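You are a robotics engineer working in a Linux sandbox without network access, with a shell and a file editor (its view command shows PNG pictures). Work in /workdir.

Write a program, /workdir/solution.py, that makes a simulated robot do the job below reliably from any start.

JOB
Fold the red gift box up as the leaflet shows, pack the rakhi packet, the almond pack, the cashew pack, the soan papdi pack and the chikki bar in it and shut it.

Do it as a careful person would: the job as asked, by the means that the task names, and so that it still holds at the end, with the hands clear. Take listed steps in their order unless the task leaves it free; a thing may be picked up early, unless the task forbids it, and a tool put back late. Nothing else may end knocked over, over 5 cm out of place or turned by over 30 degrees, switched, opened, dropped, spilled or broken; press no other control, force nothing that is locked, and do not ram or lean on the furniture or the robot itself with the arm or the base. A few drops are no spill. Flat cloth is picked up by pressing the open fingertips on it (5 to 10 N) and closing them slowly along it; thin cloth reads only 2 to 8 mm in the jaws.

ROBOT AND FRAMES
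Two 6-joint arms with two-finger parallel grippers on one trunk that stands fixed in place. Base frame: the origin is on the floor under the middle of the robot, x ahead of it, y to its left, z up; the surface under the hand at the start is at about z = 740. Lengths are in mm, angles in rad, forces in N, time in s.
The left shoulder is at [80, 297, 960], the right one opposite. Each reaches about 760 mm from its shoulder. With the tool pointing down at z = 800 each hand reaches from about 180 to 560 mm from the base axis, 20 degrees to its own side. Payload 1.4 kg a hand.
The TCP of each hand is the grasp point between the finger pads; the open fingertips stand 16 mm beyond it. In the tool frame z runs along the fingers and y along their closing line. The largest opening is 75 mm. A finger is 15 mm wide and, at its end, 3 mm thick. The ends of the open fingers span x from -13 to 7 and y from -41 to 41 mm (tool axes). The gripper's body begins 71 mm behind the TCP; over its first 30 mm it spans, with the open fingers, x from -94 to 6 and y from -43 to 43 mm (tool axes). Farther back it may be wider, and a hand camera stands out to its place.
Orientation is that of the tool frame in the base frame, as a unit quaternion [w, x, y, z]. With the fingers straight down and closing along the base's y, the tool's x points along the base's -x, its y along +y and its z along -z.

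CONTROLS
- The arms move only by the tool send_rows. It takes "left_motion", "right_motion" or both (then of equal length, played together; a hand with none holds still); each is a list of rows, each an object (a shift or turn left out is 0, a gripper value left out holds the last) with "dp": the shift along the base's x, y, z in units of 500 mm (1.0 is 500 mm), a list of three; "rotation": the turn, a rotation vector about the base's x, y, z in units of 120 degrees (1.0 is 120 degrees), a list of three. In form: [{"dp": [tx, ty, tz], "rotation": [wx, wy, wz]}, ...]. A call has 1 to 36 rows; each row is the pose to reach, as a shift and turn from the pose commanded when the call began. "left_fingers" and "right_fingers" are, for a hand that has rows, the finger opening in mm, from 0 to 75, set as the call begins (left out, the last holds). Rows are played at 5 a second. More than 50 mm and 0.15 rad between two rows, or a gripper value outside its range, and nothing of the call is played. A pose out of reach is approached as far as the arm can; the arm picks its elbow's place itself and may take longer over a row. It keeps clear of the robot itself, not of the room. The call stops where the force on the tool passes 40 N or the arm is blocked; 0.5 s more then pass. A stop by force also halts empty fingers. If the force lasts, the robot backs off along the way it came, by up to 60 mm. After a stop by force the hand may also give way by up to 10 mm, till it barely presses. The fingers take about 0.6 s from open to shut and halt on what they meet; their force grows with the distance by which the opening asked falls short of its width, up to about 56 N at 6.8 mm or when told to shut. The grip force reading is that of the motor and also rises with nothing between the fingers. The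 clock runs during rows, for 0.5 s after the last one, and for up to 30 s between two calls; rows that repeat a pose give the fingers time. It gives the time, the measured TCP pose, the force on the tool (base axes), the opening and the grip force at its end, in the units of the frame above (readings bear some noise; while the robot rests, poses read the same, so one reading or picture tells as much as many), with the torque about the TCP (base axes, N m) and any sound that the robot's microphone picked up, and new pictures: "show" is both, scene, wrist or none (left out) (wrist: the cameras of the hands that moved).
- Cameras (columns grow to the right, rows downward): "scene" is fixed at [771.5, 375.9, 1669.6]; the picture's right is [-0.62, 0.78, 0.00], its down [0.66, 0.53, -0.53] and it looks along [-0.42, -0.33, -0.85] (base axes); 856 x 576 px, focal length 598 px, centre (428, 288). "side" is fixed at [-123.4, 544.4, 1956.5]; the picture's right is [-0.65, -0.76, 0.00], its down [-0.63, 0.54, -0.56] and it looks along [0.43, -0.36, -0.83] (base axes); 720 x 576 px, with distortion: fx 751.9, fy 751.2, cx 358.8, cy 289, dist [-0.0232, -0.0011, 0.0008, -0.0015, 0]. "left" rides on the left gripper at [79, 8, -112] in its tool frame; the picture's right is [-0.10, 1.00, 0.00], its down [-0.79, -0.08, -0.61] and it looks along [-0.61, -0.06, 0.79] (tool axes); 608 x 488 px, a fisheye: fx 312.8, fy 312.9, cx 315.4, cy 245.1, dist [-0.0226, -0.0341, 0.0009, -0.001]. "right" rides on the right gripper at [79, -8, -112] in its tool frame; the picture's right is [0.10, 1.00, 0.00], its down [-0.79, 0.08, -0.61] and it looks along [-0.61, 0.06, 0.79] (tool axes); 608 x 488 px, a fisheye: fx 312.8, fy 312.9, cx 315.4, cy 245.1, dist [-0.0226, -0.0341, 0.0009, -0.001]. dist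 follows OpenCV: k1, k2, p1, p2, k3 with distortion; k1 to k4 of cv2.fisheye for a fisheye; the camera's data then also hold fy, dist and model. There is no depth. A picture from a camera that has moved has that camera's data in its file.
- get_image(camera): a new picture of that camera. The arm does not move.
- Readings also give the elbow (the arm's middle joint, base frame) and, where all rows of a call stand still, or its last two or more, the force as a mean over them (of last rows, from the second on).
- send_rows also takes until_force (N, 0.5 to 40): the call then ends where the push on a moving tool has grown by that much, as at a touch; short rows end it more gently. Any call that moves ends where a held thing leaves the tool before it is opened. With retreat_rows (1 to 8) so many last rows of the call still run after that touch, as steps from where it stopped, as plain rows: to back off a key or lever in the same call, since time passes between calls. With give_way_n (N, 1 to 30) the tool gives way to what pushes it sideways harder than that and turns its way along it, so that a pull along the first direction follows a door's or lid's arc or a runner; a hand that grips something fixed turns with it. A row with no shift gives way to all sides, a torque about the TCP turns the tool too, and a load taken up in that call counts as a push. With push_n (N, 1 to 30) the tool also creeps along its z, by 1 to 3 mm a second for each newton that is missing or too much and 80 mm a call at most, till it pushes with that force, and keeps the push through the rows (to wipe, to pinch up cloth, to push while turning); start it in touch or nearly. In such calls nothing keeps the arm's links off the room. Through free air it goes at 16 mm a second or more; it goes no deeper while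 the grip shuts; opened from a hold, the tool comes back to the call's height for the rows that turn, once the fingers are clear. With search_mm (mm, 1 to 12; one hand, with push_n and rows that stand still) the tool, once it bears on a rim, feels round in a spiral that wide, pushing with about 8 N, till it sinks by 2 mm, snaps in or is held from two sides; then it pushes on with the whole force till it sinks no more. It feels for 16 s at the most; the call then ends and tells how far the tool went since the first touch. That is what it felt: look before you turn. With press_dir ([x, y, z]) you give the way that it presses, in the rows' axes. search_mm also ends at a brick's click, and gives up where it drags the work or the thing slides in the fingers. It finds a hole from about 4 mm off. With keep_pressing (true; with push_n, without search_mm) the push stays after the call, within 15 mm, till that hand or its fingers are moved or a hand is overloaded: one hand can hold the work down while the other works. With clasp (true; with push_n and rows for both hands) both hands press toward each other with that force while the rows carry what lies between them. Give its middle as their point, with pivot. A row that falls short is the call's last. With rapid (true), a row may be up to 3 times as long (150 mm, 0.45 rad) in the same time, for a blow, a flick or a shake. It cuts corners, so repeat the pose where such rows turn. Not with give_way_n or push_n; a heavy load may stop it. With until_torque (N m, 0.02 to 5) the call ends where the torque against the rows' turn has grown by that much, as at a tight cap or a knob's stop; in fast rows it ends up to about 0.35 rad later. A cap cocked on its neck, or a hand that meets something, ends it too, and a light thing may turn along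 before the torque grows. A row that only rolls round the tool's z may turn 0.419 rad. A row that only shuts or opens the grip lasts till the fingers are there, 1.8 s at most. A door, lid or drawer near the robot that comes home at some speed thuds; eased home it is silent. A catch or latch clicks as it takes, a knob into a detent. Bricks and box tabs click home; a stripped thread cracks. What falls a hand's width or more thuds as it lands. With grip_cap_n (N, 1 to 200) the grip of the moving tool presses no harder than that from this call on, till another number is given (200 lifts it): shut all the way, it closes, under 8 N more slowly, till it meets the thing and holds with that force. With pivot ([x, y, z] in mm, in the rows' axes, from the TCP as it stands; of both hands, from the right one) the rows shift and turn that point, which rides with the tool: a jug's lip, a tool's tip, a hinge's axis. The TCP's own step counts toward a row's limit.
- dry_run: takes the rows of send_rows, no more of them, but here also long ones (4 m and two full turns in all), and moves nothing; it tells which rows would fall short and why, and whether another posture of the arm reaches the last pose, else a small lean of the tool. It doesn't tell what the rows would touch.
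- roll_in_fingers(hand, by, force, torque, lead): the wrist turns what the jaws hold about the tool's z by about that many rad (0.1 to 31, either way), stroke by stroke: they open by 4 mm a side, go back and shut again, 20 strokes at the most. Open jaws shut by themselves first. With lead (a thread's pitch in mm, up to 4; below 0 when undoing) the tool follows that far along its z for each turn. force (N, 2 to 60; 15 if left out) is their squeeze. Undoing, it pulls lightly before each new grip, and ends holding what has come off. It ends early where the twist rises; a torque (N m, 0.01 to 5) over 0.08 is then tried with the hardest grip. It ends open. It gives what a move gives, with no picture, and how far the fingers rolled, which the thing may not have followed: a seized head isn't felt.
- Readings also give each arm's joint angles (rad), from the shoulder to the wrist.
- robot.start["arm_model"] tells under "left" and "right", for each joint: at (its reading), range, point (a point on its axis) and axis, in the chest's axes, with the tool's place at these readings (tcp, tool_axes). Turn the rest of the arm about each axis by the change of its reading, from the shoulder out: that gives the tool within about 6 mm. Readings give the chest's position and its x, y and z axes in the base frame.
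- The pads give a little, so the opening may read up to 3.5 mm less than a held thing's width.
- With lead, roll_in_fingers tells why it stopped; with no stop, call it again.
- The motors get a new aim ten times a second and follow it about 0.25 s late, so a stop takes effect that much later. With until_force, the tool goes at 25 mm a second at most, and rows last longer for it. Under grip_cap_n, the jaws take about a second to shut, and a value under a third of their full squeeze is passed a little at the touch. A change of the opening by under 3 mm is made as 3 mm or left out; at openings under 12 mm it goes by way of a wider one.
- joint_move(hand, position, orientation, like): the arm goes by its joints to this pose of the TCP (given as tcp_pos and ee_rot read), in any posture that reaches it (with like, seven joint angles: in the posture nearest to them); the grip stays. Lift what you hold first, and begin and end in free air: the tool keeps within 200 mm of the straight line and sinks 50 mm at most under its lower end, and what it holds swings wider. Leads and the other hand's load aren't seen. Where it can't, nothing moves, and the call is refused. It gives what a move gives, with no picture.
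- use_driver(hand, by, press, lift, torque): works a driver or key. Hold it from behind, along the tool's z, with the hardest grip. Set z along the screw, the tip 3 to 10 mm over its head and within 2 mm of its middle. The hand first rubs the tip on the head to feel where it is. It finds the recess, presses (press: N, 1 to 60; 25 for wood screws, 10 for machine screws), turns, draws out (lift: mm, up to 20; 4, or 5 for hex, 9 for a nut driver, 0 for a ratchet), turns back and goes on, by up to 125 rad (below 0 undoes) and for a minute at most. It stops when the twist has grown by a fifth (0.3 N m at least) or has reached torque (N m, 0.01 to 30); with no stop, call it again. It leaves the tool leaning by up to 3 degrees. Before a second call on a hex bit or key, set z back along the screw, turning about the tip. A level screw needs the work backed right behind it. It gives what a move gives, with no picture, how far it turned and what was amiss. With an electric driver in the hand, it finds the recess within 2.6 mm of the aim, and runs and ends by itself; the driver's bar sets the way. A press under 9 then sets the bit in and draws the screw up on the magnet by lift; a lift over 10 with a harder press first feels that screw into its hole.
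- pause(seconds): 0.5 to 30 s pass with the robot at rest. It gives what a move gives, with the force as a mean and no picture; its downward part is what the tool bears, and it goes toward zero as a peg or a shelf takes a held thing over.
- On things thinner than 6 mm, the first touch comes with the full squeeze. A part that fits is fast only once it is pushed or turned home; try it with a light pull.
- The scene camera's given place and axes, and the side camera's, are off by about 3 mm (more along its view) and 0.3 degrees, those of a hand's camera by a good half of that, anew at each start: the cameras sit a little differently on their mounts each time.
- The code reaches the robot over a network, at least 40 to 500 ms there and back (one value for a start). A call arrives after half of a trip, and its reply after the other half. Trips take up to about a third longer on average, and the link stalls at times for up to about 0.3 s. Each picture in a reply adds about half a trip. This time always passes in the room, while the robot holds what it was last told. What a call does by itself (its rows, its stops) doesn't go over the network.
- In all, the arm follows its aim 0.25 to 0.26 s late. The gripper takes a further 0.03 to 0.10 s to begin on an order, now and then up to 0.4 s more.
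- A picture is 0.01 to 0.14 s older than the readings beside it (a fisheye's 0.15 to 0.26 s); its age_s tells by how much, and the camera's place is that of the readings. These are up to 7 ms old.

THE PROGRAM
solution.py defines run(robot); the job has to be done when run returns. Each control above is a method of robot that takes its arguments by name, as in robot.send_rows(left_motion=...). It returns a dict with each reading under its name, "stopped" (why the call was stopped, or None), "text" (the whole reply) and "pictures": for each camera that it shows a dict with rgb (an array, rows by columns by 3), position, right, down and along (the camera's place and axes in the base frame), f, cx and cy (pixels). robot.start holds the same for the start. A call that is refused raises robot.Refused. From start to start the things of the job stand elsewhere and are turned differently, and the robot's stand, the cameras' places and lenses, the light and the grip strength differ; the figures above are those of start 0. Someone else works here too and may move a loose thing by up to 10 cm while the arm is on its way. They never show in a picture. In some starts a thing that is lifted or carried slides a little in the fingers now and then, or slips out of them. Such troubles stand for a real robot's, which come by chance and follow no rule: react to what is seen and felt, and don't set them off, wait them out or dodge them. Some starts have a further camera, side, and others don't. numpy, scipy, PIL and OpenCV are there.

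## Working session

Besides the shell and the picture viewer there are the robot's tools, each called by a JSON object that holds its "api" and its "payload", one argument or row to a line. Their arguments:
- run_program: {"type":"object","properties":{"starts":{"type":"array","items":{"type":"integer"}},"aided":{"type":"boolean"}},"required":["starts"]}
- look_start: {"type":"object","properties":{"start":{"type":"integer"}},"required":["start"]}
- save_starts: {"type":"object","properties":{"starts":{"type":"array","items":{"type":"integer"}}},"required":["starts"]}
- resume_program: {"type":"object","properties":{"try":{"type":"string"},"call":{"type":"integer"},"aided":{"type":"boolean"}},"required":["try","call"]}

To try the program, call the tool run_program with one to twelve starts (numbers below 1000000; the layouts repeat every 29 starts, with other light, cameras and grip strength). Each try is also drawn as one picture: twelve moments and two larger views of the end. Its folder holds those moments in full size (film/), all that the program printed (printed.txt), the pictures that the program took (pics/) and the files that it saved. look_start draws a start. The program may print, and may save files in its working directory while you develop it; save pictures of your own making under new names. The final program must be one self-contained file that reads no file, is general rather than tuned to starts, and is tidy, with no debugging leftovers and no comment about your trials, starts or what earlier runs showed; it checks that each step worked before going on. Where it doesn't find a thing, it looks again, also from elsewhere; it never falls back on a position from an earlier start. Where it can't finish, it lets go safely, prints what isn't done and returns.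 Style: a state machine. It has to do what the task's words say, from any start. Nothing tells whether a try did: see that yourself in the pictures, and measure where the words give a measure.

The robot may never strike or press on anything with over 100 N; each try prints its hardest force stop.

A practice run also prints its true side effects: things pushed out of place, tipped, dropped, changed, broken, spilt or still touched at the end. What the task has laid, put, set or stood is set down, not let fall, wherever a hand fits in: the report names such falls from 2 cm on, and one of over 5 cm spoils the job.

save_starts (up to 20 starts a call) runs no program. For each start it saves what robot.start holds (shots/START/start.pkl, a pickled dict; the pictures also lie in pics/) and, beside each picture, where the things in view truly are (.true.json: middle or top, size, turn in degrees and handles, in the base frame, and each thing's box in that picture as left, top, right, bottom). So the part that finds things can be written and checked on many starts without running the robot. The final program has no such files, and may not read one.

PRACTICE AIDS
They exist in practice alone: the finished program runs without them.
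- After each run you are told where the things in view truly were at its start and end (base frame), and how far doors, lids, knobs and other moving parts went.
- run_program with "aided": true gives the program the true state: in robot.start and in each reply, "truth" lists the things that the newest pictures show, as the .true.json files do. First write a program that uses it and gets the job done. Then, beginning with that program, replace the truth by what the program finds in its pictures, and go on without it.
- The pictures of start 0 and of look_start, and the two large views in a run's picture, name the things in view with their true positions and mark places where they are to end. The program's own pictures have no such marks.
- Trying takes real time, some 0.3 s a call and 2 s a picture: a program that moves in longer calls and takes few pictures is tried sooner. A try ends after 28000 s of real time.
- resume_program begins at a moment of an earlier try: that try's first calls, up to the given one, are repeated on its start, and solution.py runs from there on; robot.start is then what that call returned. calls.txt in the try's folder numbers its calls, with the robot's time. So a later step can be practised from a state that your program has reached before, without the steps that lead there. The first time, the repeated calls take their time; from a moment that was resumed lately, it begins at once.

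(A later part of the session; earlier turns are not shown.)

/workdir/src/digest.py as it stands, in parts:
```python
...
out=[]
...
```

{"api": "run_program", "payload": {
  "starts": [33,49,29,37,36,31],
  "aided": true
}}

```text
start 33: the program ran to its end; ended at 684 s after 351 calls; force stops 0; side effects: none; picture: runs/044_start33/film.png
truly, at the start (base frame, mm): red gift box middle [511.0, 121.0, 741.0], turned -166.0 degrees; rakhi packet middle [768.0, 241.0, 748.0], turned -104.0 degrees; red gift box inside top [512.0, 120.0, 743.0], turned -166.0 degrees; almond pack middle [418.0, 408.0, 750.0], turned -21.0 degrees; cashew pack middle [494.0, 289.0, 753.0], turned -11.0 degrees; soan papdi pack middle [623.0, 465.0, 750.0], turned -134.0 degrees; chikki bar middle [558.0, -393.0, 748.0], turned -139.0 degrees; red gift box right back ear middle [414.0, -18.0, 741.0], turned to 0.0 degrees (shut 90.0, open 0.0); red gift box right side middle [387.0, 91.0, 741.0], turned to -0.0 degrees (shut 90.0, open 0.0); red gift box right lid wing middle [451.0, -125.0, 741.0], turned to 0.0 degrees (shut 90.0, open 0.0); red gift box right front ear middle [360.0, 200.0, 742.0], turned to -0.0 degrees (shut 90.0, open 0.0); red gift box back wall middle [538.0, 12.0, 741.0], turned to 0.0 degrees (shut 90.0, open 0.0); red gift box lid middle [564.0, -93.0, 741.0], turned to 0.0 degrees (shut 90.0, open 0.0); red gift box front wall middle [484.0, 231.0, 741.0], turned to -0.0 degrees (shut 90.0, open 0.0); red gift box lid flap middle [589.0, -194.0, 741.0], turned to 0.0 degrees (shut 90.0, open 0.0); red gift box wall top middle [477.0, 260.0, 741.0], turned to 0.0 degrees (shut 90.0, open 0.0)
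truly, at the end (base frame, mm): red gift box middle [405.0, 26.0, 742.0], turned -179.0 degrees; rakhi packet middle [768.0, 241.0, 748.0], turned -104.0 degrees; red gift box inside top [405.0, 24.0, 743.0], turned -179.0 degrees; almond pack middle [418.0, 408.0, 750.0], turned -21.0 degrees; cashew pack middle [473.0, 489.0, 750.0], turned 0.0 degrees; soan papdi pack middle [623.0, 465.0, 750.0], turned -134.0 degrees; chikki bar middle [558.0, -393.0, 748.0], turned -139.0 degrees; red gift box lid flap middle [411.0, -299.0, 742.0], turned to 0.4 degrees (shut 90.0, open 0.0); red gift box right lid wing middle [292.0, -201.0, 742.0], turned to 0.3 degrees (shut 90.0, open 0.0); red gift box inner wall middle [402.0, 180.0, 789.0], turned to 21.4 degrees (shut 90.0, open 0.0); red gift box lid middle [409.0, -196.0, 741.0], turned to 0.1 degrees (shut 90.0, open 0.0); red gift box wall top middle [402.0, 164.0, 765.0], turned to 13.5 degrees (shut 90.0, open 0.0); red gift box right front ear middle [330.0, 108.0, 769.0], turned to 88.2 degrees (shut 90.0, open 0.0); red gift box front wall middle [402.0, 137.0, 752.0], turned to 23.7 degrees (shut 90.0, open 0.0); red gift box right back ear middle [333.0, -60.0, 769.0], turned to 87.5 degrees (shut 90.0, open 0.0); red gift box back wall middle [407.0, -88.0, 742.0], turned to -0.2 degrees (shut 90.0, open 0.0)
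truly, parts that move: red gift box right back ear turns from 90 (shut) to 0 (open) degrees: 0 at the start, -78.9 to 172 on the way, 87.5 at the end; red gift box right side turns from 90 (shut) to 0 (open) degrees: -0 at the start, -0 to 161.7 on the way, 88.2 at the end; red gift box right lid wing turns from 90 (shut) to 0 (open) degrees: 0 at the start, 0 to 0.4 on the way, 0.3 at the end; red gift box right front ear turns from 90 (shut) to 0 (open) degrees: -0 at the start, -78.8 to 172 on the way, 88.2 at the end; red gift box back wall turns from 90 (shut) to 0 (open) degrees: 0 at the start, -0.7 to 2.3 on the way, -0.2 at the end; red gift box lid turns from 90 (shut) to 0 (open) degrees: 0 at the start, -0.1 to 1.3 on the way, 0.1 at the end; red gift box front wall turns from 90 (shut) to 0 (open) degrees: -0 at the start, -0.3 to 90.8 on the way, 23.7 at the end; red gift box lid flap turns from 90 (shut) to 0 (open) degrees: 0 at the start, 0 to 0.4 on the way, 0.4 at the end
Trouble: the carton does not look as expected
Trouble: the carton does not look as expected
Giving up: could not tuck in the front
Not done: folding the front wall, locking the front wall, folding the wings and the flap, folding the back wall, shutting the lid, packing the rakhi packet, packing the almond pack, packing the cashew pack, packing the soan papdi pack, packing the chikki bar

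start 49: the program ran to its end; ended at 622 s after 320 calls; force stops 0; side effects: none; picture: runs/044_start49/film.png
truly, at the start (base frame, mm): red gift box middle [446.0, -209.0, 742.0], turned 21.0 degrees; rakhi packet middle [378.0, 416.0, 748.0], turned -30.0 degrees; red gift box inside top [445.0, -208.0, 743.0], turned 21.0 degrees; almond pack middle [406.0, 214.0, 750.0], turned 129.0 degrees; cashew pack middle [561.0, 292.0, 750.0], turned -29.0 degrees; soan papdi pack middle [531.0, 171.0, 750.0], turned -18.0 degrees; chikki bar middle [344.0, -427.0, 748.0], turned -56.0 degrees; red gift box left back ear middle [286.0, -149.0, 742.0], turned to -0.0 degrees (shut 90.0, open 0.0); red gift box left lid wing middle [257.0, -40.0, 742.0], turned to 0.0 degrees (shut 90.0, open 0.0); red gift box back wall middle [406.0, -103.0, 742.0], turned to -0.1 degrees (shut 90.0, open 0.0); red gift box left side middle [326.0, -254.0, 742.0], turned to -0.0 degrees (shut 90.0, open 0.0); red gift box lid middle [368.0, -2.0, 742.0], turned to 0.1 degrees (shut 90.0, open 0.0); red gift box left front ear middle [365.0, -360.0, 742.0], turned to -0.0 degrees (shut 90.0, open 0.0); red gift box lid flap middle [332.0, 95.0, 742.0], turned to -0.0 degrees (shut 90.0, open 0.0); red gift box right back ear middle [526.0, -59.0, 742.0], turned to -0.0 degrees (shut 90.0, open 0.0); red gift box front wall middle [485.0, -315.0, 742.0], turned to -0.0 degrees (shut 90.0, open 0.0)
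truly, at the end (base frame, mm): red gift box middle [401.0, -35.0, 741.0], turned -1.0 degrees; rakhi packet middle [378.0, 416.0, 748.0], turned -30.0 degrees; red gift box inside top [401.0, -33.0, 743.0], turned -1.0 degrees; almond pack middle [446.0, 486.0, 750.0], turned 180.0 degrees; cashew pack middle [503.0, 386.0, 750.0], turned 0.0 degrees; soan papdi pack middle [542.0, 488.0, 750.0], turned 0.0 degrees; chikki bar middle [503.0, -467.0, 748.0], turned 0.0 degrees; red gift box wall top middle [399.0, -155.0, 787.0], turned to 31.9 degrees (shut 90.0, open 0.0); red gift box inner wall middle [399.0, -132.0, 801.0], turned to 70.4 degrees (shut 90.0, open 0.0); red gift box lid flap middle [406.0, 290.0, 742.0], turned to 0.3 degrees (shut 90.0, open 0.0); red gift box left front ear middle [326.0, -118.0, 770.0], turned to 88.1 degrees (shut 90.0, open 0.0); red gift box front wall middle [399.0, -138.0, 762.0], turned to 51.6 degrees (shut 90.0, open 0.0); red gift box lid middle [404.0, 186.0, 742.0], turned to -0.1 degrees (shut 90.0, open 0.0); red gift box left lid wing middle [287.0, 192.0, 742.0], turned to 0.2 degrees (shut 90.0, open 0.0); red gift box right front ear middle [475.0, -121.0, 772.0], turned to 86.2 degrees (shut 90.0, open 0.0); red gift box left back ear middle [328.0, 52.0, 770.0], turned to 84.5 degrees (shut 90.0, open 0.0)
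truly, parts that move: red gift box left back ear turns from 90 (shut) to 0 (open) degrees: -0 at the start, -78.6 to 167.6 on the way, 84.5 at the end; red gift box left lid wing turns from 90 (shut) to 0 (open) degrees: 0 at the start, 0 to 0.2 on the way, 0.2 at the end; red gift box back wall turns from 90 (shut) to 0 (open) degrees: -0.1 at the start, -1.3 to 1.4 on the way, 0.1 at the end; red gift box left side turns from 90 (shut) to 0 (open) degrees: -0 at the start, -0.1 to 161.3 on the way, 86.8 at the end; red gift box lid turns from 90 (shut) to 0 (open) degrees: 0.1 at the start, -0.1 to 0.1 on the way, -0.1 at the end; red gift box left front ear turns from 90 (shut) to 0 (open) degrees: -0 at the start, -78.6 to 172 on the way, 88.1 at the end; red gift box lid flap turns from 90 (shut) to 0 (open) degrees: -0 at the start, -0 to 0.3 on the way, 0.3 at the end; red gift box right back ear turns from 90 (shut) to 0 (open) degrees: -0 at the start, -27.9 to 172 on the way, 87.4 at the end
Trouble: the carton does not look as expected
Trouble: the pressing hand does not bear on the card
Trouble: the pressing hand does not bear on the card
Trouble: the pressing hand does not bear on the card
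Not done: folding the front wall, locking the front wall, folding the wings and the flap, folding the back wall, shutting the lid, packing the rakhi packet, packing the almond pack, packing the cashew pack, packing the soan papdi pack, packing the chikki bar

start 29: the program ran to its end; ended at 882 s after 461 calls; force stops 0; side effects: none; picture: runs/044_start29/film.png
truly, at the start (base frame, mm): red gift box middle [366.0, 102.0, 741.0], turned -165.0 degrees; rakhi packet middle [285.0, 304.0, 751.0], turned 147.0 degrees; red gift box inside top [366.0, 101.0, 743.0], turned -165.0 degrees; almond pack middle [398.0, 281.0, 753.0], turned 14.0 degrees; cashew pack middle [406.0, 387.0, 750.0], turned -50.0 degrees; soan papdi pack middle [608.0, 286.0, 750.0], turned -35.0 degrees; chikki bar middle [496.0, -363.0, 748.0], turned 111.0 degrees; red gift box right back ear middle [272.0, -40.0, 741.0], turned to 0.0 degrees (shut 90.0, open 0.0); red gift box right side middle [242.0, 68.0, 742.0], turned to -0.0 degrees (shut 90.0, open 0.0); red gift box back wall middle [396.0, -7.0, 741.0], turned to -0.0 degrees (shut 90.0, open 0.0); red gift box right lid wing middle [312.0, -145.0, 741.0], turned to 0.0 degrees (shut 90.0, open 0.0); red gift box inner wall middle [320.0, 269.0, 741.0], turned to 0.0 degrees (shut 90.0, open 0.0); red gift box wall top middle [328.0, 240.0, 741.0], turned to 0.0 degrees (shut 90.0, open 0.0); red gift box lid middle [424.0, -111.0, 741.0], turned to 0.0 degrees (shut 90.0, open 0.0); red gift box front wall middle [336.0, 212.0, 741.0], turned to -0.0 degrees (shut 90.0, open 0.0); red gift box right front ear middle [213.0, 177.0, 742.0], turned to -0.0 degrees (shut 90.0, open 0.0)
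truly, at the end (base frame, mm): red gift box middle [390.0, 47.0, 741.0], turned -179.0 degrees; rakhi packet middle [387.0, 6.0, 751.0], turned 180.0 degrees; red gift box inside top [390.0, 46.0, 743.0], turned -179.0 degrees; almond pack middle [432.0, 76.0, 753.0], turned 1.0 degrees; cashew pack middle [348.0, 75.0, 753.0], turned 1.0 degrees; soan papdi pack middle [427.0, 76.0, 773.0], turned -89.0 degrees; chikki bar middle [388.0, 6.0, 768.0], turned -179.0 degrees; red gift box wall top middle [388.0, 131.0, 795.0], turned to 89.1 degrees (shut 90.0, open 0.0); red gift box front wall middle [388.0, 134.0, 768.0], turned to 89.5 degrees (shut 90.0, open 0.0); red gift box inner wall middle [388.0, 127.0, 769.0], turned to 90.1 degrees (shut 90.0, open 0.0); red gift box lid middle [392.0, -59.0, 862.0], turned to 51.3 degrees (shut 90.0, open 0.0); red gift box right lid wing middle [295.0, -40.0, 862.0], turned to 92.2 degrees (shut 90.0, open 0.0); red gift box lid flap middle [391.0, -39.0, 964.0], turned to 1.1 degrees (shut 90.0, open 0.0); red gift box right side middle [288.0, 46.0, 768.0], turned to 89.8 degrees (shut 90.0, open 0.0); red gift box back wall middle [392.0, -56.0, 762.0], turned to 49.3 degrees (shut 90.0, open 0.0); red gift box right back ear middle [319.0, -38.0, 768.0], turned to 88.3 degrees (shut 90.0, open 0.0)
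truly, parts that move: red gift box right back ear turns from 90 (shut) to 0 (open) degrees: 0 at the start, -78.8 to 172 on the way, 88.3 at the end; red gift box right side turns from 90 (shut) to 0 (open) degrees: -0 at the start, -0 to 161.7 on the way, 89.8 at the end; red gift box back wall turns from 90 (shut) to 0 (open) degrees: -0 at the start, -3.5 to 90.5 on the way, 49.3 at the end; red gift box right lid wing turns from 90 (shut) to 0 (open) degrees: 0 at the start, 0 to 172 on the way, 92.2 at the end; red gift box inner wall turns from 90 (shut) to 0 (open) degrees: 0 at the start, -0.3 to 109.6 on the way, 90.1 at the end; red gift box wall top turns from 90 (shut) to 0 (open) degrees: 0 at the start, 0 to 94 on the way, 89.1 at the end; red gift box lid turns from 90 (shut) to 0 (open) degrees: 0 at the start, -1.3 to 95 on the way, 51.3 at the end; red gift box front wall turns from 90 (shut) to 0 (open) degrees: -0 at the start, -0.3 to 90.5 on the way, 89.5 at the end
Trouble: the carton does not lie as expected
Not done: shutting the lid

start 37: the program ran to its end; ended at 1005 s after 447 calls; force stops 0; side effects: none; picture: runs/044_start37/film.png
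truly, at the start (base frame, mm): red gift box middle [331.0, -85.0, 741.0], turned -159.0 degrees; rakhi packet middle [543.0, 63.0, 748.0], turned 50.0 degrees; red gift box inside top [332.0, -86.0, 743.0], turned -159.0 degrees; almond pack middle [413.0, 304.0, 750.0], turned 106.0 degrees; cashew pack middle [303.0, 227.0, 750.0], turned -6.0 degrees; soan papdi pack middle [412.0, 195.0, 750.0], turned 126.0 degrees; chikki bar middle [468.0, -501.0, 748.0], turned 75.0 degrees; red gift box back wall middle [372.0, -190.0, 741.0], turned to -0.0 degrees (shut 90.0, open 0.0); red gift box right side middle [212.0, -132.0, 741.0], turned to 0.0 degrees (shut 90.0, open 0.0); red gift box left front ear middle [409.0, 66.0, 741.0], turned to -0.0 degrees (shut 90.0, open 0.0); red gift box front wall middle [290.0, 21.0, 741.0], turned to -0.0 degrees (shut 90.0, open 0.0); red gift box inner wall middle [268.0, 76.0, 741.0], turned to -0.0 degrees (shut 90.0, open 0.0); red gift box wall top middle [279.0, 48.0, 741.0], turned to -0.0 degrees (shut 90.0, open 0.0); red gift box left side middle [450.0, -38.0, 741.0], turned to 0.0 degrees (shut 90.0, open 0.0); red gift box right back ear middle [253.0, -236.0, 741.0], turned to 0.0 degrees (shut 90.0, open 0.0); red gift box right front ear middle [171.0, -27.0, 741.0], turned to -0.0 degrees (shut 90.0, open 0.0)
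truly, at the end (base frame, mm): red gift box wall top middle [378.0, 103.0, 794.0], turned to 93.0 degrees (shut 90.0, open 0.0); red gift box front wall middle [378.0, 106.0, 768.0], turned to 89.5 degrees (shut 90.0, open 0.0); red gift box inner wall middle [378.0, 99.0, 768.0], turned to 86.2 degrees (shut 90.0, open 0.0); red gift box lid flap middle [378.0, 95.0, 772.0], turned to 87.3 degrees (shut 90.0, open 0.0); red gift box right back ear middle [311.0, -66.0, 768.0], turned to 89.5 degrees (shut 90.0, open 0.0); red gift box back wall middle [383.0, -68.0, 768.0], turned to 87.6 degrees (shut 90.0, open 0.0); red gift box lid middle [381.0, 12.0, 794.0], turned to 92.4 degrees (shut 90.0, open 0.0); red gift box right lid wing middle [285.0, 13.0, 774.0], turned to 94.2 degrees (shut 90.0, open 0.0); red gift box right side middle [279.0, 16.0, 768.0], turned to 89.8 degrees (shut 90.0, open 0.0); red gift box left lid wing middle [476.0, 19.0, 774.0], turned to 96.4 degrees (shut 90.0, open 0.0); red gift box left side middle [482.0, 23.0, 768.0], turned to 89.6 degrees (shut 90.0, open 0.0)
truly, parts that move: red gift box back wall turns from 90 (shut) to 0 (open) degrees: -0 at the start, -4.4 to 90.5 on the way, 87.6 at the end; red gift box right side turns from 90 (shut) to 0 (open) degrees: 0 at the start, 0 to 161.6 on the way, 89.8 at the end; red gift box left front ear turns from 90 (shut) to 0 (open) degrees: -0 at the start, -72.5 to 172 on the way, 89.6 at the end; red gift box front wall turns from 90 (shut) to 0 (open) degrees: -0 at the start, -0.3 to 90.5 on the way, 89.5 at the end; red gift box inner wall turns from 90 (shut) to 0 (open) degrees: -0 at the start, -0.4 to 109.4 on the way, 86.2 at the end; red gift box wall top turns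 from 90 (shut) to 0 (open) degrees: -0 at the start, -0 to 98 on the way, 93 at the end; red gift box left side turns from 90 (shut) to 0 (open) degrees: 0 at the start, 0 to 159.3 on the way, 89.6 at the end; red gift box right back ear turns from 90 (shut) to 0 (open) degrees: 0 at the start, -78.6 to 172 on the way, 89.5 at the end
The box is folded, packed and shut.

start 36: the program ran to its end; ended at 829 s after 371 calls; force stops 2, the hardest at 44 N; side effects: none; picture: runs/044_start36/film.png
truly, at the start (base frame, mm): red gift box middle [449.0, 114.0, 741.0], turned -164.0 degrees; rakhi packet middle [364.0, 400.0, 748.0], turned -158.0 degrees; red gift box inside top [449.0, 112.0, 743.0], turned -164.0 degrees; almond pack middle [496.0, 412.0, 750.0], turned 179.0 degrees; cashew pack middle [372.0, 296.0, 753.0], turned -99.0 degrees; soan papdi pack middle [513.0, 321.0, 752.0], turned 172.0 degrees; chikki bar middle [339.0, -257.0, 748.0], turned 132.0 degrees; red gift box inner wall middle [403.0, 280.0, 741.0], turned to 0.0 degrees (shut 90.0, open 0.0); red gift box wall top middle [411.0, 252.0, 741.0], turned to -0.0 degrees (shut 90.0, open 0.0); red gift box front wall middle [419.0, 223.0, 741.0], turned to -0.0 degrees (shut 90.0, open 0.0); red gift box right front ear middle [295.0, 188.0, 742.0], turned to -0.0 degrees (shut 90.0, open 0.0); red gift box right lid wing middle [396.0, -134.0, 741.0], turned to 0.0 degrees (shut 90.0, open 0.0); red gift box left front ear middle [542.0, 256.0, 742.0], turned to -0.0 degrees (shut 90.0, open 0.0); red gift box right side middle [325.0, 79.0, 741.0], turned to -0.0 degrees (shut 90.0, open 0.0); red gift box lid flap middle [536.0, -199.0, 741.0], turned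 to 0.0 degrees (shut 90.0, open 0.0); red gift box left side middle [572.0, 148.0, 741.0], turned to 0.0 degrees (shut 90.0, open 0.0)
truly, at the end (base frame, mm): red gift box middle [411.0, 43.0, 741.0], turned -179.0 degrees; rakhi packet middle [364.0, 400.0, 748.0], turned -158.0 degrees; red gift box inside top [411.0, 41.0, 743.0], turned -179.0 degrees; almond pack middle [496.0, 412.0, 750.0], turned 179.0 degrees; cashew pack middle [327.0, 485.0, 750.0], turned 1.0 degrees; soan papdi pack middle [445.0, 505.0, 750.0], turned 90.0 degrees; chikki bar middle [410.0, -392.0, 748.0], turned -180.0 degrees; red gift box inner wall middle [410.0, 173.0, 783.0], turned to 72.0 degrees (shut 90.0, open 0.0); red gift box lid flap middle [414.0, -282.0, 742.0], turned to 1.0 degrees (shut 90.0, open 0.0); red gift box right lid wing middle [295.0, -183.0, 742.0], turned to 0.3 degrees (shut 90.0, open 0.0); red gift box wall top middle [410.0, 183.0, 757.0], turned to 31.6 degrees (shut 90.0, open 0.0); red gift box right front ear middle [337.0, 126.0, 769.0], turned to 88.7 degrees (shut 90.0, open 0.0); red gift box front wall middle [410.0, 156.0, 748.0], turned to 14.7 degrees (shut 90.0, open 0.0); red gift box lid middle [413.0, -178.0, 741.0], turned to -0.0 degrees (shut 90.0, open 0.0); red gift box left front ear middle [488.0, 130.0, 773.0], turned to 84.4 degrees (shut 90.0, open 0.0); red gift box right side middle [308.0, 42.0, 768.0], turned to 87.5 degrees (shut 90.0, open 0.0)
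truly, parts that move: red gift box inner wall turns from 90 (shut) to 0 (open) degrees: 0 at the start, -0.3 to 124.8 on the way, 72 at the end; red gift box wall top turns from 90 (shut) to 0 (open) degrees: -0 at the start, -0 to 65 on the way, 31.6 at the end; red gift box front wall turns from 90 (shut) to 0 (open) degrees: -0 at the start, -0.3 to 90.8 on the way, 14.7 at the end; red gift box right front ear turns from 90 (shut) to 0 (open) degrees: -0 at the start, -78.8 to 172 on the way, 88.7 at the end; red gift box right lid wing turns from 90 (shut) to 0 (open) degrees: 0 at the start, 0 to 0.4 on the way, 0.3 at the end; red gift box left front ear turns from 90 (shut) to 0 (open) degrees: -0 at the start, -23.6 to 163.9 on the way, 84.4 at the end; red gift box right side turns from 90 (shut) to 0 (open) degrees: -0 at the start, -0 to 161.4 on the way, 87.5 at the end; red gift box lid flap turns from 90 (shut) to 0 (open) degrees: 0 at the start, 0 to 1.2 on the way, 1 at the end
Trouble: the carton does not look as expected
Trouble: the pressing hand does not bear on the card
Giving up: could not fold the front
Not done: folding the front wall, locking the front wall, folding the wings and the flap, folding the back wall, shutting the lid, packing the rakhi packet, packing the almond pack, packing the cashew pack, packing the soan papdi pack, packing the chikki bar

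start 31: the program ran to its end; ended at 841 s after 459 calls; force stops 1, the hardest at 41 N; side effects: none; picture: runs/044_start31/film.png
truly, at the start (base frame, mm): red gift box middle [480.0, 141.0, 741.0], turned 149.0 degrees; rakhi packet middle [525.0, 490.0, 748.0], turned -24.0 degrees; red gift box inside top [480.0, 140.0, 743.0], turned 149.0 degrees; almond pack middle [557.0, 329.0, 753.0], turned 178.0 degrees; cashew pack middle [378.0, 386.0, 750.0], turned -137.0 degrees; soan papdi pack middle [689.0, 343.0, 750.0], turned 165.0 degrees; chikki bar middle [562.0, -331.0, 748.0], turned -140.0 degrees; red gift box right lid wing middle [264.0, 9.0, 741.0], turned to 0.0 degrees (shut 90.0, open 0.0); red gift box lid middle [366.0, -48.0, 741.0], turned to 0.0 degrees (shut 90.0, open 0.0); red gift box lid flap middle [313.0, -137.0, 741.0], turned to 0.0 degrees (shut 90.0, open 0.0); red gift box right back ear middle [313.0, 111.0, 741.0], turned to 0.0 degrees (shut 90.0, open 0.0); red gift box back wall middle [422.0, 44.0, 741.0], turned to 0.0 degrees (shut 90.0, open 0.0); red gift box left lid wing middle [465.0, -112.0, 741.0], turned to 0.0 degrees (shut 90.0, open 0.0); red gift box right side middle [371.0, 207.0, 741.0], turned to 0.0 degrees (shut 90.0, open 0.0); red gift box left back ear middle [532.0, -21.0, 741.0], turned to 0.0 degrees (shut 90.0, open 0.0); red gift box left side middle [590.0, 75.0, 742.0], turned to -0.0 degrees (shut 90.0, open 0.0)
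truly, at the end (base frame, mm): red gift box middle [410.0, 34.0, 741.0], turned -178.0 degrees; rakhi packet middle [525.0, 490.0, 748.0], turned -24.0 degrees; red gift box inside top [411.0, 33.0, 743.0], turned -178.0 degrees; almond pack middle [390.0, 492.0, 750.0], turned 179.0 degrees; cashew pack middle [378.0, 386.0, 750.0], turned -137.0 degrees; soan papdi pack middle [689.0, 343.0, 750.0], turned 165.0 degrees; chikki bar middle [595.0, -365.0, 748.0], turned -180.0 degrees; red gift box lid flap middle [419.0, -290.0, 742.0], turned to 0.3 degrees (shut 90.0, open 0.0); red gift box inner wall middle [407.0, 172.0, 786.0], turned to 62.9 degrees (shut 90.0, open 0.0); red gift box right lid wing middle [299.0, -193.0, 742.0], turned to 0.2 degrees (shut 90.0, open 0.0); red gift box wall top middle [407.0, 175.0, 759.0], turned to 23.0 degrees (shut 90.0, open 0.0); red gift box lid middle [416.0, -187.0, 742.0], turned to -0.2 degrees (shut 90.0, open 0.0); red gift box right front ear middle [334.0, 117.0, 770.0], turned to 86.8 degrees (shut 90.0, open 0.0); red gift box front wall middle [407.0, 147.0, 749.0], turned to 16.4 degrees (shut 90.0, open 0.0); red gift box right back ear middle [338.0, -53.0, 770.0], turned to 85.5 degrees (shut 90.0, open 0.0); red gift box left front ear middle [493.0, 120.0, 777.0], turned to 89.4 degrees (shut 90.0, open 0.0)
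truly, parts that move: red gift box right lid wing turns from 90 (shut) to 0 (open) degrees: 0 at the start, 0 to 0.3 on the way, 0.2 at the end; red gift box lid turns from 90 (shut) to 0 (open) degrees: 0 at the start, -0.4 to 0.5 on the way, -0.2 at the end; red gift box lid flap turns from 90 (shut) to 0 (open) degrees: 0 at the start, 0 to 0.3 on the way, 0.3 at the end; red gift box right back ear turns from 90 (shut) to 0 (open) degrees: 0 at the start, -78.8 to 169.9 on the way, 85.5 at the end; red gift box back wall turns from 90 (shut) to 0 (open) degrees: 0 at the start, -1.6 to 4.9 on the way, 0.2 at the end; red gift box left lid wing turns from 90 (shut) to 0 (open) degrees: 0 at the start, 0 to 0.5 on the way, 0.4 at the end; red gift box right side turns from 90 (shut) to 0 (open) degrees: 0 at the start, 0 to 161.4 on the way, 85.5 at the end; red gift box left back ear turns from 90 (shut) to 0 (open) degrees: 0 at the start, -27.9 to 166.7 on the way, 83.6 at the end
Trouble: the carton does not look as expected
Trouble: the carton does not look as expected
Giving up: could not fold the front
Not done: folding the front wall, locking the front wall, folding the wings and the flap, folding the back wall, shutting the lid, packing the rakhi packet, packing the almond pack, packing the cashew pack, packing the soan papdi pack, packing the chikki bar
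```

```bash
cd /workdir/src && cat > dg.sh <<'EOF'
#!/bin/bash
cd /workdir/src; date; n=${1:-$(ls ../runs | tail -1 | cut -c1-3)}; for d in ../runs/${n}_*; do python3 digest.py $d/out.txt ${d##*start} ${2:-900}; done
EOF
chmod +x dg.sh; sed -i 's/\[:70\]+/.replace("stopped in row","r").replace(" hand): the","").replace("force on the tool passed its limit at","F")[:48]+/' digest.py; ./dg.sh
```

```text
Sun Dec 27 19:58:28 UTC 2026
29 ^Kr ^Rl ^Al ^Al ^Al slide slide FOLD ^Rl ^Al ^Cl ^Sl ^Kr shut shut [TROUBLE the carton does not lie as expected] END SHUT t 881.8
31 ^Kr ^Al slide slide slide SIDES fS+ slide slide slide slide fS+ EARS sS- sS+ sS- fFr tuck [TROUBLE the carton does not look as expected] tuck [STOP r 3 (left F 41 N (the readings are from aft] [STOP None ['right hand out of reach, approached ] [TROUBLE the carton does not look as expected] ^Kr dragr tuck fFr fFr fFr fFr [GIVE UP could not fold the front] END FRONT t 841.4
33 ^Cl slide slide slide SIDES EARS sS- sS+ sS- fFr tuck [STOP None ['right hand out of reach, approached ] tuck [TROUBLE the carton does not look as expected] dragl tuck [STOP None ['right hand out of reach, approached ] fFr tuck [HEARD r 1 (left held thing left the tool; the co] [STOP r 1 (left held thing left the tool; the com] [TROUBLE the carton does not look as expected] [STOP None ['right hand out of reach, approached ] dragl [GIVE UP could not tuck in the front] END FRONT t 684.0
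36 ^Sl ^Cl ^Kr slide pI pS-! pS-! [STOP r 6 (left arm was blocked (hand on somethin] fS- pS+ fS+ EARS sS- sS+ sS- fFr tuck [HEARD r 1 (left held thing left the tool; the co] [STOP r 1 (left held thing left the tool; the com] [STOP None ['right hand out of reach, approached ] [TROUBLE the carton does not look as expected] tuck fFr tuck dragl fFr [STOP None ['left hand out of reach, approached a] [STOP r 19 (left F 43 N (the readings are from af] fFr [TROUBLE the pressing hand does not bear on the c] [STOP None ['right hand out of reach, approached ] fFr [STOP None ['left hand out of reach, approached a] [STOP r 22 (left F 44 N (the readings are from af] [GIVE UP could not fold the front] [STOP None ['right hand out of reach, approached ] END FRONT t 829.1
37 ^Cl ^Sl ^Rl slide slide SIDES! e- a- e+! a+ sS- sS+ fFr tuck [HEARD r 1 (left held thing left the tool; the co] [STOP r 1 (left held thing left the tool; the com] [STOP None ['right hand out of reach, approached ] click pW- [STOP r 6 (right arm was blocked (hand on somethi] fW- pW+ fW+ pF fF fB ^Rl ^Al ^Cl ^Sl ^Sl ^Sl ^Kr shut OK 1004
49 ^Kr ^Cl ^Al ^Sl slide slide slide pI pS+! [STOP r 6 (right arm was blocked (hand on somethi] pS+! [STOP r 6 (right arm was blocked (hand on somethi] fS+ fS- e+ a+ e- a- sS+ sS- sS+ fFr tuck [HEARD r 2 (right held thing left the tool; the c] [STOP r 2 (right held thing left the tool; the co] [HEARD r 2 (right held thing left the tool; the c] [STOP r 2 (right held thing left the tool; the co] [TROUBLE the carton does not look as expected] tuck [TROUBLE the pressing hand does not bear on the c] tuck [TROUBLE the pressing hand does not bear on the c] tuck [TROUBLE the pressing hand does not bear on the c] END FRONT t 621.5
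```

```bash
cd /workdir/src; ls; wc -l *.py; cat dg.sh; ./dg.sh 044 | cut -c1-700
```

```text
a_kin.py
b.sh
b_cam.py
build.sh
c_carton.py
d_track.py
dg.sh
digest.py
dr.py
dv.py
e_arms.py
ed.py
f_plan.py
g_steps.py
h_fold.py
i_pack.py
j_see.py
k_job.py
m.sh
ma.sh
mock.py
o.sh
sh.py
st.py
t1.py
t2.py
t3.py
t4.py
t5.py
t6.py
t7.py
t8.py
t9.py
x1.py
x2.py
x3.py
x_dev.py
   194 a_kin.py
    85 b_cam.py
   130 c_carton.py
   189 d_track.py
    18 digest.py
    18 dr.py
    43 dv.py
   359 e_arms.py
     6 ed.py
   159 f_plan.py
   221 g_steps.py
   251 h_fold.py
   223 i_pack.py
   267 j_see.py
   310 k_job.py
    45 mock.py
     4 sh.py
    10 st.py
    22 t1.py
    14 t2.py
    15 t3.py
    31 t4.py
    21 t5.py
    22 t6.py
    15 t7.py
    14 t8.py
    21 t9.py
    40 x1.py
    11 x2.py
    11 x3.py
    68 x_dev.py
  2837 total
#!/bin/bash
cd /workdir/src; date; n=${1:-$(ls ../runs | tail -1 | cut -c1-3)}; for d in ../runs/${n}_*; do python3 digest.py $d/out.txt ${d##*start} ${2:-900}; done
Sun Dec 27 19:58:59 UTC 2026
29 ^Kr ^Rl ^Al ^Al ^Al slide slide FOLD ^Rl ^Al ^Cl ^Sl ^Kr shut shut [TROUBLE the carton does not lie as expected] END SHUT t 881.8
31 ^Kr ^Al slide slide slide SIDES fS+ slide slide slide slide fS+ EARS sS- sS+ sS- fFr tuck [TROUBLE the carton does not look as expected] tuck [STOP r 3 (left F 41 N (the readings are from aft] [STOP None ['right hand out of reach, approached ] [TROUBLE the carton does not look as expected] ^Kr dragr tuck fFr fFr fFr fFr [GIVE UP could not fold the front] END FRONT t 841.4
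33 ^Cl slide slide slide SIDES EARS sS- sS+ sS- fFr tuck [STOP None ['right hand out of reach, approached ] tuck [TROUBLE the carton does not look as expected] dragl tuck [STOP None ['right hand out of reach, approached ] fFr tuck [HEARD r 1 (left held thing left the tool; the co] [STOP r 1 (left held thing left the tool; the com] [TROUBLE the carton does not look as expected] [STOP None ['right hand out of reach, approached ] dragl [GIVE UP could not tuck in the front] END FRONT t 684.0
36 ^Sl ^Cl ^Kr slide pI pS-! pS-! [STOP r 6 (left arm was blocked (hand on somethin] fS- pS+ fS+ EARS sS- sS+ sS- fFr tuck [HEARD r 1 (left held thing left the tool; the co] [STOP r 1 (left held thing left the tool; the com] [STOP None ['right hand out of reach, approached ] [TROUBLE the carton does not look as expected] tuck fFr tuck dragl fFr [STOP None ['left hand out of reach, approached a] [STOP r 19 (left F 43 N (the readings are from af] fFr [TROUBLE the pressing hand does not bear on the c] [STOP None ['right hand out of reach, approached ] fFr [STOP None ['left hand out of reach, approached a] [STOP r 22 (left F 44 N (the readings are from af] [GIVE UP could not fold the front] [STO
37 ^Cl ^Sl ^Rl slide slide SIDES! e- a- e+! a+ sS- sS+ fFr tuck [HEARD r 1 (left held thing left the tool; the co] [STOP r 1 (left held thing left the tool; the com] [STOP None ['right hand out of reach, approached ] click pW- [STOP r 6 (right arm was blocked (hand on somethi] fW- pW+ fW+ pF fF fB ^Rl ^Al ^Cl ^Sl ^Sl ^Sl ^Kr shut OK 1004
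49 ^Kr ^Cl ^Al ^Sl slide slide slide pI pS+! [STOP r 6 (right arm was blocked (hand on somethi] pS+! [STOP r 6 (right arm was blocked (hand on somethi] fS+ fS- e+ a+ e- a- sS+ sS- sS+ fFr tuck [HEARD r 2 (right held thing left the tool; the c] [STOP r 2 (right held thing left the tool; the co] [HEARD r 2 (right held thing left the tool; the c] [STOP r 2 (right held thing left the tool; the co] [TROUBLE the carton does not look as expected] tuck [TROUBLE the pressing hand does not bear on the c] tuck [TROUBLE the pressing hand does not bear on the c] tuck [TROUBLE the pressing hand does not bear on the c] END FRONT t 621.5
```

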